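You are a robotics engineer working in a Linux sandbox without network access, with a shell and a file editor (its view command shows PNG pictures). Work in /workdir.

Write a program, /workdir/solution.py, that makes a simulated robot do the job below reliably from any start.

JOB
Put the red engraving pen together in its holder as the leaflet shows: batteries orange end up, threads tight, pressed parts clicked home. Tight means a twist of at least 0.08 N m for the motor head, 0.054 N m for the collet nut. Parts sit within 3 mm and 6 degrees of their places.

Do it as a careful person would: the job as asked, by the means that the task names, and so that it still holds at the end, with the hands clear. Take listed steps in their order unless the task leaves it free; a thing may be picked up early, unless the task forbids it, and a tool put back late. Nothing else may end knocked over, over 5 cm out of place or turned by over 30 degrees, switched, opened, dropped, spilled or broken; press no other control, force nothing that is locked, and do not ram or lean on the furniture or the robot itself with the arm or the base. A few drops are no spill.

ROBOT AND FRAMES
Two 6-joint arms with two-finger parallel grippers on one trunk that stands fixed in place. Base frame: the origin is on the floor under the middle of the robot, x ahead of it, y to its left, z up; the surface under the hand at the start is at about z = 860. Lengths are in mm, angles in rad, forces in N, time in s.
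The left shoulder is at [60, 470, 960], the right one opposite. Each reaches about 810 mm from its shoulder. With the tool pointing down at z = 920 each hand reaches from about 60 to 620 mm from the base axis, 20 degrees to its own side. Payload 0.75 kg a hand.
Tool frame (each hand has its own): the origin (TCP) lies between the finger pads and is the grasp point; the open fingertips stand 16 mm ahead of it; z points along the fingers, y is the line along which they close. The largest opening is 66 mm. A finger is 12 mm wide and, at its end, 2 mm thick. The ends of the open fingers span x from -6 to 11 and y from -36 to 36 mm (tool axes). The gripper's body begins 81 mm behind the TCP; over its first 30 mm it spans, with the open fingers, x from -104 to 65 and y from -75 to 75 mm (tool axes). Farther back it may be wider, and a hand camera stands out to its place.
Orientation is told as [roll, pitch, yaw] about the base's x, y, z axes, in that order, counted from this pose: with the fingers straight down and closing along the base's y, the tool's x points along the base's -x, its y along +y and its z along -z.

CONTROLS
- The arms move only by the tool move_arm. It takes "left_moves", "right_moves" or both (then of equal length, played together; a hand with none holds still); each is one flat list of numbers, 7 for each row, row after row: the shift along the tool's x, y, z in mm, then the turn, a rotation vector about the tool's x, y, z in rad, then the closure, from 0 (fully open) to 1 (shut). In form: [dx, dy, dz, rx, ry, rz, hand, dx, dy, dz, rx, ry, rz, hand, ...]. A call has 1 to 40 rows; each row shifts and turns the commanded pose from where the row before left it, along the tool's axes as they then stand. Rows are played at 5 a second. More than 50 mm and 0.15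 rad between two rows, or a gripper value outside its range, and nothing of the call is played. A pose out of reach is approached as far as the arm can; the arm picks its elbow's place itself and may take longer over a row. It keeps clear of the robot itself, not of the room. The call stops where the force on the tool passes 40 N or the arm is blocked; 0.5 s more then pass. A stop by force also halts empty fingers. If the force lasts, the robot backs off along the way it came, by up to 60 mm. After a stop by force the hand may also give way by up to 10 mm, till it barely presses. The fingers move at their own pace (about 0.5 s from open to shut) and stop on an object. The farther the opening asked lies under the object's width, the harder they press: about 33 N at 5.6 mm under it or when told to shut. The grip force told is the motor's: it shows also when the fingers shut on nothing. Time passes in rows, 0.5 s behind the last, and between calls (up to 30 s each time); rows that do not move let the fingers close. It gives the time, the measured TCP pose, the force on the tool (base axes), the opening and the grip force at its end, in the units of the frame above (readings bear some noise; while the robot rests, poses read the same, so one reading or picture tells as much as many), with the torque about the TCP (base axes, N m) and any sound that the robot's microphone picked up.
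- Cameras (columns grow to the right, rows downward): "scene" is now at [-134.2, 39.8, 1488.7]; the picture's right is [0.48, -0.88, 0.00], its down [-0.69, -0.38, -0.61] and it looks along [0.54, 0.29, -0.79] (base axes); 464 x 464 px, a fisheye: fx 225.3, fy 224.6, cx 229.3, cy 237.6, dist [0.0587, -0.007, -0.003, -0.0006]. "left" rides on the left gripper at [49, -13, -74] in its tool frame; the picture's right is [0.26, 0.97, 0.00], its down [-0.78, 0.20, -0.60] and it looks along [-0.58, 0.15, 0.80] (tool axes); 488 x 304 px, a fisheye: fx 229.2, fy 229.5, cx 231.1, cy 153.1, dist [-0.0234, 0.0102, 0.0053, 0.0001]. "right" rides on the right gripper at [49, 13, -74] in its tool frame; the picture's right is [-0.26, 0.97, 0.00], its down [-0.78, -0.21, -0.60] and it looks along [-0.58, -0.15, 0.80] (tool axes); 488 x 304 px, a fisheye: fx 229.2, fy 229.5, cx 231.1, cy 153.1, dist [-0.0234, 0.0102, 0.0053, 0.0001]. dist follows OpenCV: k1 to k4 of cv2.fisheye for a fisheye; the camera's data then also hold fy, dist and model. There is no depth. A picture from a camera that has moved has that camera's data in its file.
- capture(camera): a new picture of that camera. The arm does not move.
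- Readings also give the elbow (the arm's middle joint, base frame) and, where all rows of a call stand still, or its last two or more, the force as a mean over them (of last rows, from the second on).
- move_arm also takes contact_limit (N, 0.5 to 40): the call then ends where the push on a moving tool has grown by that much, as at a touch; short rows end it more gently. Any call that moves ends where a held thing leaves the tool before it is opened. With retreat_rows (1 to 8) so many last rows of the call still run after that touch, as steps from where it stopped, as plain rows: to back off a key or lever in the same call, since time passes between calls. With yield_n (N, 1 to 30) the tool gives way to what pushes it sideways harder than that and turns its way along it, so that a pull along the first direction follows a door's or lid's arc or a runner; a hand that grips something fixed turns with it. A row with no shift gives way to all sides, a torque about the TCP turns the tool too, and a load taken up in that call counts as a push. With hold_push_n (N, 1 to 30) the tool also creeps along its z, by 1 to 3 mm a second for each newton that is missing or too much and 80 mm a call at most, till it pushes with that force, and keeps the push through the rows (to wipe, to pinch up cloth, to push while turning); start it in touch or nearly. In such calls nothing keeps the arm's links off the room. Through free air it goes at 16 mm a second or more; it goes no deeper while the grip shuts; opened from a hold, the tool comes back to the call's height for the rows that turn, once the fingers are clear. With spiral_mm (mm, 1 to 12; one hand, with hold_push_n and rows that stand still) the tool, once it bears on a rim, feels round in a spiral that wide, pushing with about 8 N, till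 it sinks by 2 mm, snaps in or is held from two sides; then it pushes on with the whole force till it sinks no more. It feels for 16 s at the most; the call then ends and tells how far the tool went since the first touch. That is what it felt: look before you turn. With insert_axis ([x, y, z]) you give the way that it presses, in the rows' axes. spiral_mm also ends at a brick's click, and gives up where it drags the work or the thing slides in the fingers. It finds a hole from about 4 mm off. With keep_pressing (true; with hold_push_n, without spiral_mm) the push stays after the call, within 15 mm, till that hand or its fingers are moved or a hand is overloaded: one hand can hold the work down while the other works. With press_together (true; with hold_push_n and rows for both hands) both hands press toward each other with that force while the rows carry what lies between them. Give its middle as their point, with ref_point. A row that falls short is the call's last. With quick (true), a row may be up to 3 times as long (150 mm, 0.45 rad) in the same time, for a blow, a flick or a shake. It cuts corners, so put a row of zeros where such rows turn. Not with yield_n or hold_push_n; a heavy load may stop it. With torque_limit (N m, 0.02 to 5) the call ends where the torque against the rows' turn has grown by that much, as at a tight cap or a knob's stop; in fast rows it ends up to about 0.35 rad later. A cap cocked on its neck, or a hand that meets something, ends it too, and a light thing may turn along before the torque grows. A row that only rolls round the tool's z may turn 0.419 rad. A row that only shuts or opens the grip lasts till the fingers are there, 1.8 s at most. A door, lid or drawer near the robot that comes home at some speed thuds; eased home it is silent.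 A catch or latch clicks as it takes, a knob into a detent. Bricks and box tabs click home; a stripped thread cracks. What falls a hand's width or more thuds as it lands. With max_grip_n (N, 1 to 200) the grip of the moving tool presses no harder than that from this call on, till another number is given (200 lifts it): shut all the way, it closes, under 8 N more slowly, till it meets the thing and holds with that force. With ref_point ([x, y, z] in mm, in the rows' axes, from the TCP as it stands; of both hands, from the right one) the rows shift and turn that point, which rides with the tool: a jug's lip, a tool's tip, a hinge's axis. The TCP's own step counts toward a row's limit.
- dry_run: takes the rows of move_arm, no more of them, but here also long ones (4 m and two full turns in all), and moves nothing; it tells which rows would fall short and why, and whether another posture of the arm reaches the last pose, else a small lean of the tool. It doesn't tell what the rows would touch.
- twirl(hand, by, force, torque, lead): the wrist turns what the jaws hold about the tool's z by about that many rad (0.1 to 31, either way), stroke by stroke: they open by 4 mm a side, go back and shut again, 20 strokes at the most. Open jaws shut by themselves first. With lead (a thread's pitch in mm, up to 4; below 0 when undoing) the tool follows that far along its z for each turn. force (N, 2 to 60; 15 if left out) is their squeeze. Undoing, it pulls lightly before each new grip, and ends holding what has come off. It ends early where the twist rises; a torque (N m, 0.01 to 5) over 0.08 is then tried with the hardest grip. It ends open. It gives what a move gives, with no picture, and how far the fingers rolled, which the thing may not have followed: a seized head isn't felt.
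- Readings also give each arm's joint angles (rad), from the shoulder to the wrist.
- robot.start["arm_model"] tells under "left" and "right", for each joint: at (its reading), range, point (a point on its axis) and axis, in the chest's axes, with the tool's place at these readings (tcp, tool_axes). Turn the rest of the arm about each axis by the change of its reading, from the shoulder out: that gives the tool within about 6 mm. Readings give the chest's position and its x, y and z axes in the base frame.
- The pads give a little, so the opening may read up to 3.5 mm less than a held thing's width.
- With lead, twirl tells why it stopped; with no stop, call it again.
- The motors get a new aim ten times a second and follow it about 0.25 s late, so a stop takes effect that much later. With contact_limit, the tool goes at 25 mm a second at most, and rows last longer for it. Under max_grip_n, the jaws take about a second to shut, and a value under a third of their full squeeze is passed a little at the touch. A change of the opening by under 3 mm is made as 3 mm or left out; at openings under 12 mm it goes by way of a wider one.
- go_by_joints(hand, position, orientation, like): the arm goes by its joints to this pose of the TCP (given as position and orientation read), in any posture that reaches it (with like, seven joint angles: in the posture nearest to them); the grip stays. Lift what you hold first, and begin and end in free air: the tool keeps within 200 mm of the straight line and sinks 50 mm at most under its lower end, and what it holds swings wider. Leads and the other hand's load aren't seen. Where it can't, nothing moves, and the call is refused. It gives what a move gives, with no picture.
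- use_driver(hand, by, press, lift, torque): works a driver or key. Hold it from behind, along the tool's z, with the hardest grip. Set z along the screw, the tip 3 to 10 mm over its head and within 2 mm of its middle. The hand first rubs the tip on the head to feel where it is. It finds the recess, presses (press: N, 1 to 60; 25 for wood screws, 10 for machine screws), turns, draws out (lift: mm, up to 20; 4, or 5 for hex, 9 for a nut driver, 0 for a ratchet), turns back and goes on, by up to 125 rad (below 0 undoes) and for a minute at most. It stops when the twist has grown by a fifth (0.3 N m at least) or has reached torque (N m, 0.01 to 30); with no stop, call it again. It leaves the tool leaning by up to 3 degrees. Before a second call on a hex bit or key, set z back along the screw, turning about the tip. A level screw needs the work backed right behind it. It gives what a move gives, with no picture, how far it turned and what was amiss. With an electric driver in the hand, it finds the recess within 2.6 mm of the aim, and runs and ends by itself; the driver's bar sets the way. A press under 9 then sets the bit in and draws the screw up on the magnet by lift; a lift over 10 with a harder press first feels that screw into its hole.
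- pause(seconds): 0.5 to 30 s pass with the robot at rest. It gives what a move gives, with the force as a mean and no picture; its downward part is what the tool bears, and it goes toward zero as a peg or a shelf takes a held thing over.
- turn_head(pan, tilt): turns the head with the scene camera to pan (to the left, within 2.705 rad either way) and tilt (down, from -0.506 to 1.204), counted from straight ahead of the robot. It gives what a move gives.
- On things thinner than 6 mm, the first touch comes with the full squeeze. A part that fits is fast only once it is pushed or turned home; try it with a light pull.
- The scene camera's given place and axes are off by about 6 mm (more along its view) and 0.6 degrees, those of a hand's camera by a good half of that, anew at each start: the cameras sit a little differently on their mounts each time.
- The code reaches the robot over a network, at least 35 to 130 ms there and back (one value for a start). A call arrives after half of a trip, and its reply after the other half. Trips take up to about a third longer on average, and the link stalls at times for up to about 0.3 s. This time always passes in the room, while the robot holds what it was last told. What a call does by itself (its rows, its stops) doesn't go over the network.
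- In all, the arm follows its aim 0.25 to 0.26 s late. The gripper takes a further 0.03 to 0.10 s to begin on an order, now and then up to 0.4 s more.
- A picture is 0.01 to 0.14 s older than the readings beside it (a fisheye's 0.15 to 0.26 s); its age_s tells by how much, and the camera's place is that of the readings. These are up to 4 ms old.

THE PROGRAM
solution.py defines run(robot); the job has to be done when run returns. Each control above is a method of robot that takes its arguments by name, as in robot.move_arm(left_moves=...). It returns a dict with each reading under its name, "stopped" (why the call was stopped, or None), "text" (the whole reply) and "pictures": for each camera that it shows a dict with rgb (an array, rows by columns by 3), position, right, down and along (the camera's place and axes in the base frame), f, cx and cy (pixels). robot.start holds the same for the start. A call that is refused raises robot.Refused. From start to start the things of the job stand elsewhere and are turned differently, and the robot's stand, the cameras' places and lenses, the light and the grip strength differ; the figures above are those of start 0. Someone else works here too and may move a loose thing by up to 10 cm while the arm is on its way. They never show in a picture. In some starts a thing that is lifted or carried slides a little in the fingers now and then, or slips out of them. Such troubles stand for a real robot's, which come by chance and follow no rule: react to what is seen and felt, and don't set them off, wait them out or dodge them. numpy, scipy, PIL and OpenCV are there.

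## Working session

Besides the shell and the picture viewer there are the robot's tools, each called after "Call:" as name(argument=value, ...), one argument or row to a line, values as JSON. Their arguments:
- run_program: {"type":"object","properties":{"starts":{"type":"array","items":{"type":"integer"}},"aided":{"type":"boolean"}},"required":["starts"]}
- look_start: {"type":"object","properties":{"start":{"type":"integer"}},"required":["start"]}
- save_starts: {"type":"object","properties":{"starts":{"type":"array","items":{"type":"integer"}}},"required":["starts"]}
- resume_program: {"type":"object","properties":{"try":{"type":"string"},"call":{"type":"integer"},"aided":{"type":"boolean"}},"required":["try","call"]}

Start 0 reads:
clock: 0.0
left_position: [301.7, 184.7, 1085.6]
left_orientation: [0.012, 0.009, -0.002]
left_contact_force: [0.1, -0.4, 0.4]
left_torque: [0.0, -0.03, 0.01]
left_grip_width: 66.0
left_grip_force: 0.0
left_joint angles: [0.869, 0.063, 0.0, 1.408, 0.0, 1.684, 0.866]
left_elbow: [111.2, 410.1, 1256.0]
right_position: [268.3, -107.4, 1123.0]
right_orientation: [-0.012, 0.005, 0.003]
right_contact_force: [-0.3, 0.5, -0.8]
right_torque: [-0.03, 0.03, -0.01]
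right_grip_width: 66.0
right_grip_force: 0.0
right_joint angles: [1.051, 0.258, 0.0, 1.016, -0.002, 1.881, 1.045]
right_elbow: [126.9, -354.0, 1235.0]
chest position: [0.1, 0.1, 960.0]
chest axes: [[1.0, -0.0002, 0.0], [0.0002, 1.0, 0.0], [0.0, 0.0, 1.0]]
head pan, tilt: [0.499, 0.913]
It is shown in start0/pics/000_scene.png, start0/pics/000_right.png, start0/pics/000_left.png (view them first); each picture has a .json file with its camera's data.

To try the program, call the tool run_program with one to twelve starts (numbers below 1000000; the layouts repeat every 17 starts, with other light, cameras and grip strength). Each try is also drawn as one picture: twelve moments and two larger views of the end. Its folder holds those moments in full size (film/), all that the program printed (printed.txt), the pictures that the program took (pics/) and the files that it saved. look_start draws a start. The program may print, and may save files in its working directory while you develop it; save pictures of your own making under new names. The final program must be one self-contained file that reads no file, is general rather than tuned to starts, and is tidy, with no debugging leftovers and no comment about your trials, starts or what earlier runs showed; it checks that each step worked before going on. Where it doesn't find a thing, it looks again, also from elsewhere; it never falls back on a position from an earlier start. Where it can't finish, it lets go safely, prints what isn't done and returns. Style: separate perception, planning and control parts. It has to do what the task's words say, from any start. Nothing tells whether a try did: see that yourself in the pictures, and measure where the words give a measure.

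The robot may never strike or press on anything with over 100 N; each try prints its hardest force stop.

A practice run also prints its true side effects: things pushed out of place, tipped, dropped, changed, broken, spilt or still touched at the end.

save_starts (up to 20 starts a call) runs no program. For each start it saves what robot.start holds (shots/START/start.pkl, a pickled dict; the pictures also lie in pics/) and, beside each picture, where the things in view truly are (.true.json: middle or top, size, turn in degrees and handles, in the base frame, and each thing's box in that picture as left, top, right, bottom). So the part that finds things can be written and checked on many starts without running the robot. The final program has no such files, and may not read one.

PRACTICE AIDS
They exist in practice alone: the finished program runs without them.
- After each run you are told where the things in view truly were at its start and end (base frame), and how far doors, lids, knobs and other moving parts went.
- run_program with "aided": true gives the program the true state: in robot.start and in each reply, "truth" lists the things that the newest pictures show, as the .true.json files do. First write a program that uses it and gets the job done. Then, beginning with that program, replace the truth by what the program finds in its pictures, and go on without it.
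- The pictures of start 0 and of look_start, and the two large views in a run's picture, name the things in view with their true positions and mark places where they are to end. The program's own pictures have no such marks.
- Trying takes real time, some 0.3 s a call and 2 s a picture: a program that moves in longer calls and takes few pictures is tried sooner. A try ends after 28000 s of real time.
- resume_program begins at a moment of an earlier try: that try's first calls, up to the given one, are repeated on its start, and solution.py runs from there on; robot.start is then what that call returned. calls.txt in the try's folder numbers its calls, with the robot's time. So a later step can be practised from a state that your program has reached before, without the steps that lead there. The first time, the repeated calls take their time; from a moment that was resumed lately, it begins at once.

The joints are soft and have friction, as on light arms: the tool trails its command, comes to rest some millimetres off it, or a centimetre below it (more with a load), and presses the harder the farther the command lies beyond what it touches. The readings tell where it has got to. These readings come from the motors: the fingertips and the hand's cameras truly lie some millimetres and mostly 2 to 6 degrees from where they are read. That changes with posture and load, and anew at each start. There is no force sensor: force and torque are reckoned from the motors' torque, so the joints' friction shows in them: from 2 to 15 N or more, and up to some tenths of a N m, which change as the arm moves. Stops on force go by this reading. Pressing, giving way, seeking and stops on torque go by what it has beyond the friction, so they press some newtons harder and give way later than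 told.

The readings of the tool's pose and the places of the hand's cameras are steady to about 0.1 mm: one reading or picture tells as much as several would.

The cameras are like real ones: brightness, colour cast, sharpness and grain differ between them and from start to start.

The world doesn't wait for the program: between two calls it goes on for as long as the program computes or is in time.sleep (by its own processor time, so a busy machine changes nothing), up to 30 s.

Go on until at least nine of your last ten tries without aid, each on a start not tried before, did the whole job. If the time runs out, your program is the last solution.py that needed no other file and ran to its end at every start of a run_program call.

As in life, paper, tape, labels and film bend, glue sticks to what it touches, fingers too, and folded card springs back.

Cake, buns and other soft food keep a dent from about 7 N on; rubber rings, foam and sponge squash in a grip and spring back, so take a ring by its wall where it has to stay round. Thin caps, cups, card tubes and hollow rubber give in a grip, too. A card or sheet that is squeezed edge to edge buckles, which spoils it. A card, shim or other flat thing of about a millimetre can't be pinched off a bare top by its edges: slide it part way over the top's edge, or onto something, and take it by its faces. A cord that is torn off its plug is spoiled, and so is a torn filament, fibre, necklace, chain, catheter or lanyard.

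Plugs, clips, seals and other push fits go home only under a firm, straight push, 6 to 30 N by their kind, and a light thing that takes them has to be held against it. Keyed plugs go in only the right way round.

```bash
cd /workdir; ls -laR . | head -50; for f in start0/pics/*.json; do echo $f; cat $f; echo; done; nproc; free -g; python3 -c "import cv2, numpy, scipy, sys; print(cv2.__version__, numpy.__version__, scipy.__version__, sys.version)"
```

```text
.:
total 16
drwxr-xr-x  4 agent agent 4096 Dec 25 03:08 .
drwxr-xr-x 22 root  root  4096 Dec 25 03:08 ..
drwxr-xr-x  2 agent agent 4096 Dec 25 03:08 pics
drwxr-xr-x  3 agent agent 4096 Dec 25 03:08 start0

./pics:
total 8
drwxr-xr-x 2 agent agent 4096 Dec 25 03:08 .
drwxr-xr-x 4 agent agent 4096 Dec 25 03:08 ..

./start0:
total 12
drwxr-xr-x 3 agent agent 4096 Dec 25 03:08 .
drwxr-xr-x 4 agent agent 4096 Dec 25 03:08 ..
drwxr-xr-x 2 agent agent 4096 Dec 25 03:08 pics

./start0/pics:
total 780
drwxr-xr-x 2 agent agent   4096 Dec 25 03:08 .
drwxr-xr-x 3 agent agent   4096 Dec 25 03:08 ..
-rw-r--r-- 1 agent agent    272 Jan  1  1970 000_left.json
-rw-r--r-- 1 agent agent 230377 Jan  1  1970 000_left.png
-rw-r--r-- 1 agent agent    273 Jan  1  1970 000_right.json
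-rw-r--r-- 1 agent agent 244491 Jan  1  1970 000_right.png
-rw-r--r-- 1 agent agent    271 Jan  1  1970 000_scene.json
-rw-r--r-- 1 agent agent 297441 Jan  1  1970 000_scene.png
start0/pics/000_left.json
{"position": [254.5, 171.7, 1160.2], "right": [-0.2542, 0.9671, 0.0127], "down": [0.7822, 0.1978, 0.5909], "along": [0.5689, 0.1601, -0.8066], "f": 229.2, "cx": 231.1, "cy": 153.1, "fy": 229.5, "dist": [-0.0234, 0.0102, 0.0053, 0.0001], "model": "fisheye", "age_s": 0.207}
start0/pics/000_right.json
{"position": [220.8, -94.1, 1197.7], "right": [0.2522, 0.9675, -0.0156], "down": [0.7805, -0.1939, 0.5945], "along": [0.5721, -0.1621, -0.804], "f": 229.2, "cx": 231.1, "cy": 153.1, "fy": 229.5, "dist": [-0.0234, 0.0102, 0.0053, 0.0001], "model": "fisheye", "age_s": 0.222}
start0/pics/000_scene.json
{"position": [-134.2, 39.8, 1488.7], "right": [0.4791, -0.8778, 0.0], "down": [-0.6944, -0.379, -0.6117], "along": [0.5369, 0.2931, -0.7911], "f": 225.3, "cx": 229.3, "cy": 237.6, "fy": 224.6, "dist": [0.0587, -0.007, -0.003, -0.0006], "model": "fisheye", "age_s": 0.235}
2
               total        used        free      shared  buff/cache   available
Mem:               3           0           3           0           0           3
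Swap:              0           0           0
4.12.0 2.3.5 1.16.1 3.13.15 (main, Aug  5 2026, 12:25:43) [GCC 15.3.0]
```

View /workdir/start0/pics/000_scene.png

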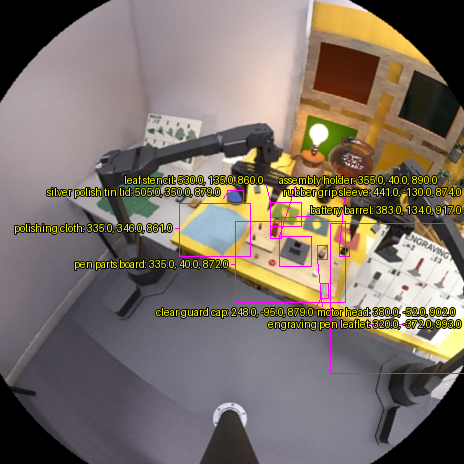

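View /workdir/start0/pics/000_right.png

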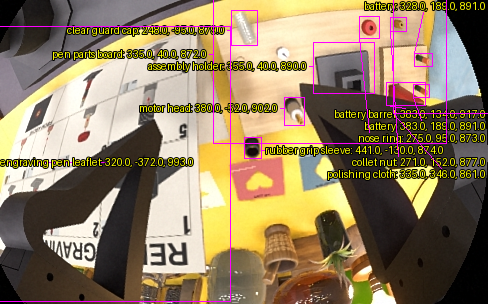

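View /workdir/start0/pics/000_left.png

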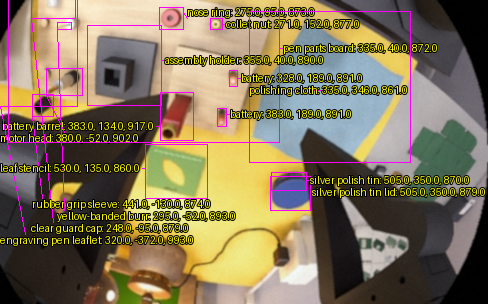

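Call:
save_starts(
  starts=[0,1,2,3,4,5,6,7,8,9,10,11,12,13,14,15,16],
)

```text
shots/0: start.pkl, pics/000_scene.true.json, pics/000_right.true.json, pics/000_left.true.json
shots/1: start.pkl, pics/000_scene.true.json, pics/000_right.true.json, pics/000_left.true.json
shots/2: start.pkl, pics/000_scene.true.json, pics/000_right.true.json, pics/000_left.true.json
shots/3: start.pkl, pics/000_scene.true.json, pics/000_right.true.json, pics/000_left.true.json
shots/4: start.pkl, pics/000_scene.true.json, pics/000_right.true.json, pics/000_left.true.json
shots/5: start.pkl, pics/000_scene.true.json, pics/000_right.true.json, pics/000_left.true.json
shots/6: start.pkl, pics/000_scene.true.json, pics/000_right.true.json, pics/000_left.true.json
shots/7: start.pkl, pics/000_scene.true.json, pics/000_right.true.json, pics/000_left.true.json
shots/8: start.pkl, pics/000_scene.true.json, pics/000_right.true.json, pics/000_left.true.json
shots/9: start.pkl, pics/000_scene.true.json, pics/000_right.true.json, pics/000_left.true.json
shots/10: start.pkl, pics/000_scene.true.json, pics/000_right.true.json, pics/000_left.true.json
shots/11: start.pkl, pics/000_scene.true.json, pics/000_right.true.json, pics/000_left.true.json
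shots/12: start.pkl, pics/000_scene.true.json, pics/000_right.true.json, pics/000_left.true.json
shots/13: start.pkl, pics/000_scene.true.json, pics/000_right.true.json, pics/000_left.true.json
shots/14: start.pkl, pics/000_scene.true.json, pics/000_right.true.json, pics/000_left.true.json
shots/15: start.pkl, pics/000_scene.true.json, pics/000_right.true.json, pics/000_left.true.json
shots/16: start.pkl, pics/000_scene.true.json, pics/000_right.true.json, pics/000_left.true.json
```

```bash
cd /workdir; ls shots/0 shots/0/pics; cat shots/0/pics/000_scene.true.json; echo; cat shots/0/pics/000_right.true.json; echo; cat shots/0/pics/000_left.true.json; python3 -c "
import pickle
d=pickle.load(open('shots/0/start.pkl','rb'))
for k,v in d.items():
    if k=='pictures':
        for c,p in v.items(): print(c,{a:(b if a!='rgb' else b.shape) for a,b in p.items()})
    else: print(k,repr(v))
"; pip list 2>/dev/null
```

```text
shots/0:
pics
start.pkl

shots/0/pics:
000_left.json
000_left.png
000_left.true.json
000_right.json
000_right.png
000_right.true.json
000_scene.json
000_scene.png
000_scene.true.json
{"time_s": 0.0, "things": [{"name": "battery barrel", "centre": [383.0, 134.0, 917.0], "size": [22.0, 22.0, 96.0], "yaw": -90.0, "tilt": 0, "foot_top_z": [869.0, 965.0], "box": [270, 217, 281, 238]}, {"name": "battery", "centre": [383.0, 189.0, 891.0], "size": [10.0, 10.0, 44.0], "yaw": -90.0, "tilt": 0, "foot_top_z": [869.0, 913.0]}, {"name": "battery", "centre": [328.0, 189.0, 891.0], "size": [10.0, 10.0, 44.0], "yaw": -90.0, "tilt": 0, "foot_top_z": [869.0, 913.0]}, {"name": "rubber grip sleeve", "centre": [441.0, -130.0, 874.0], "size": [26.0, 26.0, 28.0], "yaw": 178.0, "tilt": 0, "foot_top_z": [860.0, 888.0], "box": [339, 247, 349, 256]}, {"name": "motor head", "centre":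 [380.0, -52.0, 902.0], "size": [23.0, 23.0, 66.0], "yaw": -90.0, "tilt": 0, "foot_top_z": [869.0, 935.0], "box": [317, 245, 327, 259]}, {"name": "nose ring", "centre": [275.0, 95.0, 873.0], "size": [26.0, 24.0, 9.0], "yaw": -90.0, "tilt": 0, "foot_top_z": [869.0, 878.0]}, {"name": "yellow-banded burr", "centre": [295.0, -52.0, 893.0], "size": [2.0, 2.0, 38.0], "yaw": -90.0, "tilt": 1, "foot_top_z": [874.0, 912.0]}, {"name": "collet nut", "centre": [271.0, 152.0, 877.0], "size": [14.0, 14.0, 16.0], "yaw": -90.0, "tilt": 0, "foot_top_z": [869.0, 884.0]}, {"name": "clear guard cap", "centre": [248.0, -95.0, 879.0], "size": [20.0, 20.0, 46.0], "yaw": -172.0, "tilt": 90, "foot_top_z": [869.0, 889.0], "box": [320, 283, 328, 298]}, {"name": "pen parts board", "centre": [335.0, 40.0, 872.0], "size": [356.0, 180.0, 25.0], "yaw": -90.0, "tilt": 0, "foot_top_z": [860.0, 885.0], "box": [235, 221, 345, 302]}, {"name": "assembly holder", "centre": [355.0, 40.0, 890.0], "size": [90.0, 90.0, 42.0], "yaw": -90.0, "tilt": 0, "foot_top_z": [869.0, 911.0], "box": [279, 236, 311, 266]}, {"name": "polishing cloth", "centre": [335.0, 346.0, 861.0], "corners": [[433.0, 440.0, 862.0], [236.0, 453.0, 861.0], [225.0, 259.0, 861.0], [422.0, 246.0, 862.0]], "top_z": 864.0, "own_corners": [[236.0, 453.0, 861.0], [225.0, 259.0, 861.0], [422.0, 246.0, 862.0], [433.0, 440.0, 862.0]], "lies_open": 1.0, "box": [179, 203, 250, 256]}, {"name": "engraving pen leaflet", "centre": [320.0, -372.0, 993.0], "size": [420.0, 193.0, 265.0], "yaw": -91.0, "tilt": 0, "foot_top_z": [860.0, 1125.0], "box": [330, 223, 491, 373]}, {"name": "leaf stencil", "centre": [530.0, 135.0, 860.0], "size": [100.0, 100.0, 0.0], "yaw": -92.0, "tilt": 0, "foot_top_z": [860.0, 860.0], "box": [270, 202, 301, 226]}, {"name": "silver polish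 tin lid", "centre": [505.0, 350.0, 879.0], "size": [80.0, 78.0, 10.0], "yaw": -90.0, "tilt": 0, "foot_top_z": [874.0, 884.0], "box": [227, 190, 243, 203]}, {"name": "silver polish tin", "centre": [505.0, 350.0, 870.0], "size": [74.0, 74.0, 21.0], "yaw": -90.0, "tilt": 0, "foot_top_z": [860.0, 881.0]}]}
{"time_s": 0.0, "things": [{"name": "battery barrel", "centre": [383.0, 134.0, 917.0], "size": [22.0, 22.0, 96.0], "yaw": -90.0, "tilt": 0, "foot_top_z": [869.0, 965.0], "box": [386, 82, 425, 105]}, {"name": "battery", "centre": [383.0, 189.0, 891.0], "size": [10.0, 10.0, 44.0], "yaw": -90.0, "tilt": 0, "foot_top_z": [869.0, 913.0], "box": [413, 84, 429, 97]}, {"name": "battery", "centre": [328.0, 189.0, 891.0], "size": [10.0, 10.0, 44.0], "yaw": -90.0, "tilt": 0, "foot_top_z": [869.0, 913.0], "box": [414, 53, 432, 66]}, {"name": "rubber grip sleeve", "centre": [441.0, -130.0, 874.0], "size": [26.0, 26.0, 28.0], "yaw": 178.0, "tilt": 0, "foot_top_z": [860.0, 888.0], "box": [244, 137, 261, 158]}, {"name": "motor head", "centre": [380.0, -52.0, 902.0], "size": [23.0, 23.0, 66.0], "yaw": -90.0, "tilt": 0, "foot_top_z": [869.0, 935.0], "box": [284, 97, 304, 125]}, {"name": "nose ring", "centre": [275.0, 95.0, 873.0], "size": [26.0, 24.0, 9.0], "yaw": -90.0, "tilt": 0, "foot_top_z": [869.0, 878.0], "box": [359, 16, 379, 38]}, {"name": "yellow-banded burr", "centre": [295.0, -52.0, 893.0], "size": [2.0, 2.0, 38.0], "yaw": -90.0, "tilt": 1, "foot_top_z": [874.0, 912.0]}, {"name": "collet nut", "centre": [271.0, 152.0, 877.0], "size": [14.0, 14.0, 16.0], "yaw": -90.0, "tilt": 0, "foot_top_z": [869.0, 884.0], "box": [390, 17, 406, 31]}, {"name": "clear guard cap", "centre": [248.0, -95.0, 879.0], "size": [20.0, 20.0, 46.0], "yaw": -172.0, "tilt": 90, "foot_top_z": [869.0, 889.0],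 "box": [231, 10, 257, 45]}, {"name": "pen parts board", "centre": [335.0, 40.0, 872.0], "size": [356.0, 180.0, 25.0], "yaw": -90.0, "tilt": 0, "foot_top_z": [860.0, 885.0], "box": [213, -31, 446, 143]}, {"name": "assembly holder", "centre": [355.0, 40.0, 890.0], "size": [90.0, 90.0, 42.0], "yaw": -90.0, "tilt": 0, "foot_top_z": [869.0, 911.0], "box": [313, 42, 374, 93]}, {"name": "polishing cloth", "centre": [335.0, 346.0, 861.0], "corners": [[433.0, 440.0, 862.0], [236.0, 453.0, 861.0], [225.0, 259.0, 861.0], [422.0, 246.0, 862.0]], "top_z": 864.0, "own_corners": [[236.0, 453.0, 861.0], [225.0, 259.0, 861.0], [422.0, 246.0, 862.0], [433.0, 440.0, 862.0]], "lies_open": 1.0, "box": [393, -28, 489, 113]}, {"name": "engraving pen leaflet", "centre": [320.0, -372.0, 993.0], "size": [420.0, 193.0, 265.0], "yaw": -91.0, "tilt": 0, "foot_top_z": [860.0, 1125.0], "box": [-11, 26, 230, 301]}, {"name": "leaf stencil", "centre": [530.0, 135.0, 860.0], "size": [100.0, 100.0, 0.0], "yaw": -92.0, "tilt": 0, "foot_top_z": [860.0, 860.0]}, {"name": "silver polish tin lid", "centre": [505.0, 350.0, 879.0], "size": [80.0, 78.0, 10.0], "yaw": -90.0, "tilt": 0, "foot_top_z": [874.0, 884.0]}, {"name": "silver polish tin", "centre": [505.0, 350.0, 870.0], "size": [74.0, 74.0, 21.0], "yaw": -90.0, "tilt": 0, "foot_top_z": [860.0, 881.0]}]}
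{"time_s": 0.0, "things": [{"name": "battery barrel", "centre": [383.0, 134.0, 917.0], "size": [22.0, 22.0, 96.0], "yaw": -90.0, "tilt": 0, "foot_top_z": [869.0, 965.0], "box": [160, 92, 193, 140]}, {"name": "battery", "centre": [383.0, 189.0, 891.0], "size": [10.0, 10.0, 44.0], "yaw": -90.0, "tilt": 0, "foot_top_z": [869.0, 913.0], "box": [217, 108, 226, 126]}, {"name": "battery", "centre": [328.0, 189.0, 891.0], "size": [10.0, 10.0, 44.0], "yaw": -90.0, "tilt": 0, "foot_top_z": [869.0, 913.0], "box": [229, 70, 237, 86]}, {"name": "rubber grip sleeve", "centre": [441.0, -130.0, 874.0], "size": [26.0, 26.0, 28.0], "yaw": 178.0, "tilt": 0, "foot_top_z": [860.0, 888.0], "box": [32, 94, 53, 116]}, {"name": "motor head", "centre": [380.0, -52.0, 902.0], "size": [23.0, 23.0, 66.0], "yaw": -90.0, "tilt": 0, "foot_top_z": [869.0, 935.0], "box": [46, 68, 82, 95]}, {"name": "nose ring", "centre": [275.0, 95.0, 873.0], "size": [26.0, 24.0, 9.0], "yaw": -90.0, "tilt": 0, "foot_top_z": [869.0, 878.0], "box": [159, 7, 183, 29]}, {"name": "yellow-banded burr", "centre": [295.0, -52.0, 893.0], "size": [2.0, 2.0, 38.0], "yaw": -90.0, "tilt": 1, "foot_top_z": [874.0, 912.0], "box": [57, 22, 71, 29]}, {"name": "collet nut", "centre": [271.0, 152.0, 877.0], "size": [14.0, 14.0, 16.0], "yaw": -90.0, "tilt": 0, "foot_top_z": [869.0, 884.0], "box": [210, 18, 222, 29]}, {"name": "clear guard cap", "centre": [248.0, -95.0, 879.0], "size": [20.0, 20.0, 46.0], "yaw": -172.0, "tilt": 90, "foot_top_z": [869.0, 889.0], "box": [31, -35, 75, 18]}, {"name": "pen parts board", "centre": [335.0, 40.0, 872.0], "size": [356.0, 180.0, 25.0], "yaw": -90.0, "tilt": 0, "foot_top_z": [860.0, 885.0], "box": [8, -50, 279, 142]}, {"name": "assembly holder", "centre": [355.0, 40.0, 890.0], "size": [90.0, 90.0, 42.0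], "yaw": -90.0, "tilt": 0, "foot_top_z": [869.0, 911.0], "box": [87, 25, 161, 105]}, {"name": "polishing cloth", "centre": [335.0, 346.0, 861.0], "corners": [[433.0, 440.0, 862.0], [236.0, 453.0, 861.0], [225.0, 259.0, 861.0], [422.0, 246.0, 862.0]], "top_z": 864.0, "own_corners": [[236.0, 453.0, 861.0], [225.0, 259.0, 861.0], [422.0, 246.0, 862.0], [433.0, 440.0, 862.0]], "lies_open": 1.0, "box": [249, 11, 410, 162]}, {"name": "engraving pen leaflet", "centre": [320.0, -372.0, 993.0], "size": [420.0, 193.0, 265.0], "yaw": -91.0, "tilt": 0, "foot_top_z": [860.0, 1125.0], "box": [-26, -50, 77, 106]}, {"name": "leaf stencil", "centre": [530.0, 135.0, 860.0], "size": [100.0, 100.0, 0.0], "yaw": -92.0, "tilt": 0, "foot_top_z": [860.0, 860.0], "box": [145, 144, 207, 198]}, {"name": "silver polish tin lid", "centre": [505.0, 350.0, 879.0], "size": [80.0, 78.0, 10.0], "yaw": -90.0, "tilt": 0, "foot_top_z": [874.0, 884.0], "box": [270, 176, 310, 210]}, {"name": "silver polish tin", "centre": [505.0, 350.0, 870.0], "size": [74.0, 74.0, 21.0], "yaw": -90.0, "tilt": 0, "foot_top_z": [860.0, 881.0], "box": [271, 172, 306, 190]}]}stopped None
text 'clock: 0.0\nleft_position: [301.7, 184.7, 1085.6]\nleft_orientation: [0.012, 0.009, -0.002]\nleft_contact_force: [0.1, -0.4, 0.4]\nleft_torque: [0.0, -0.03, 0.01]\nleft_grip_width: 66.0\nleft_grip_force: 0.0\nleft_joint angles: [0.869, 0.063, 0.0, 1.408, 0.0, 1.684, 0.866]\nleft_elbow: [111.2, 410.1, 1256.0]\nright_position: [268.3, -107.4, 1123.0]\nright_orientation: [-0.012, 0.005, 0.003]\nright_contact_force: [-0.3, 0.5, -0.8]\nright_torque: [-0.03, 0.03, -0.01]\nright_grip_width: 66.0\nright_grip_force: 0.0\nright_joint angles: [1.051, 0.258, 0.0, 1.016, -0.002, 1.881, 1.045]\nright_elbow: [126.9, -354.0, 1235.0]\nchest position: [0.1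, 0.1, 960.0]\nchest axes: [[1.0, -0.0002, 0.0], [0.0002, 1.0, 0.0], [0.0, 0.0, 1.0]]\nhead pan, tilt: [0.499, 0.913]'
clock 0.0
left_position [301.7, 184.7, 1085.6]
left_orientation [0.012, 0.009, -0.002]
left_contact_force [0.1, -0.4, 0.4]
left_torque [0.0, -0.03, 0.01]
left_grip_width 66.0
left_grip_force 0.0
left_joint angles [0.869, 0.063, 0.0, 1.408, 0.0, 1.684, 0.866]
left_elbow [111.2, 410.1, 1256.0]
right_position [268.3, -107.4, 1123.0]
right_orientation [-0.012, 0.005, 0.003]
right_contact_force [-0.3, 0.5, -0.8]
right_torque [-0.03, 0.03, -0.01]
right_grip_width 66.0
right_grip_force 0.0
right_joint angles [1.051, 0.258, 0.0, 1.016, -0.002, 1.881, 1.045]
right_elbow [126.9, -354.0, 1235.0]
chest position [0.1, 0.1, 960.0]
chest axes [[1.0, -0.0002, 0.0], [0.0002, 1.0, 0.0], [0.0, 0.0, 1.0]]
head pan, tilt [0.499, 0.913]
scene {'position': array([-134.2,   39.8, 1488.7]), 'right': array([ 0.4791, -0.8778,  0.    ]), 'down': array([-0.6944, -0.379 , -0.6117]), 'along': array([ 0.5369,  0.2931, -0.7911]), 'f': 225.3, 'cx': 229.3, 'cy': 237.6, 'fy': 224.6, 'dist': array([ 0.0587, -0.007 , -0.003 , -0.0006]), 'model': 'fisheye', 'age_s': 0.235, 'rgb': (464, 464, 3)}
right {'position': array([ 220.8,  -94.1, 1197.7]), 'right': array([ 0.2522,  0.9675, -0.0156]), 'down': array([ 0.7805, -0.1939,  0.5945]), 'along': array([ 0.5721, -0.1621, -0.804 ]), 'f': 229.2, 'cx': 231.1, 'cy': 153.1, 'fy': 229.5, 'dist': array([-0.0234,  0.0102,  0.0053,  0.0001]), 'model': 'fisheye', 'age_s': 0.222, 'rgb': (304, 488, 3)}
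left {'position': array([ 254.5,  171.7, 1160.2]), 'right': array([-0.2542,  0.9671,  0.0127]), 'down': array([0.7822, 0.1978, 0.5909]), 'along': array([ 0.5689,  0.1601, -0.8066]), 'f': 229.2, 'cx': 231.1, 'cy': 153.1, 'fy': 229.5, 'dist': array([-0.0234,  0.0102,  0.0053,  0.0001]), 'model': 'fisheye', 'age_s': 0.207, 'rgb': (304, 488, 3)}
arm_model {'left': {'at': [0.8683, 0.06336, 0.0, 1.40866, -0.0007, 1.68494, 0.86499], 'range': [[-3.05433, 3.05433], [-1.81514, 1.22173], [0.0, 0.0], [0.03491, 3.10669], [-3.05433, 3.05433], [-1.8326, 2.19911], [-3.05433, 3.05433]], 'point': [[60.0, 470.0, -48.0], [60.0, 470.0, 0.0], [60.0, 470.0, 0.0], [110.7, 410.1, 295.6], [239.3, 258.2, 315.4], [303.6, 182.3, 325.2], [302.6, 183.6, 220.5]], 'axis': [[0.0, 0.0, -1.0], [0.7632, 0.6461, 0.0], [0.0, 0.0, 0.0], [0.7632, 0.6461, 0.0], [-0.643, 0.7595, -0.0987], [0.7632, 0.6462, 0.0007], [0.0093, -0.012, 0.9999]], 'slides': [False, False, False, False, False, False, False], 'tcp': [301.8, 184.7, 125.5], 'tool_axes': [[-1.0, 0.0024, 0.0085], [0.0025, 0.9999, 0.012], [-0.0085, 0.012, -0.9999]]}, 'right': {'at': [1.05034, 0.25796, 0.0, 1.01561, -0.0014, 1.88164, 1.04615], 'range': [[-3.05433, 3.05433], [-1.81514, 1.22173], [0.0, 0.0], [0.03491, 3.10669], [-3.05433, 3.05433], [-1.8326, 2.19911], [-3.05433, 3.05433]], 'point': [[60.0, -470.0, -48.1], [60.0, -470.0, 0.0], [60.0, -470.0, 0.0], [126.7, -353.6, 274.9], [221.8, -187.7, 333.4], [269.3, -104.8, 362.7], [268.7, -106.1, 258.0]], 'axis': [[0.0, 0.0, 1.0], [-0.8676, 0.4972, 0.0], [0.0, 0.0, 0.0], [-0.8676, 0.4972, 0.0], [0.4755, 0.8296, 0.2928], [-0.8674, 0.4976, -0.0014], [-0.0056, -0.0126, -0.9999]], 'slides': [False, False, False, False, False, False, False], 'tcp': [268.3, -107.3, 163.0], 'tool_axes': [[-1.0, -0.003, 0.0049], [-0.003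, 0.9999, -0.0126], [-0.0048, -0.0126, -0.9999]]}}
```

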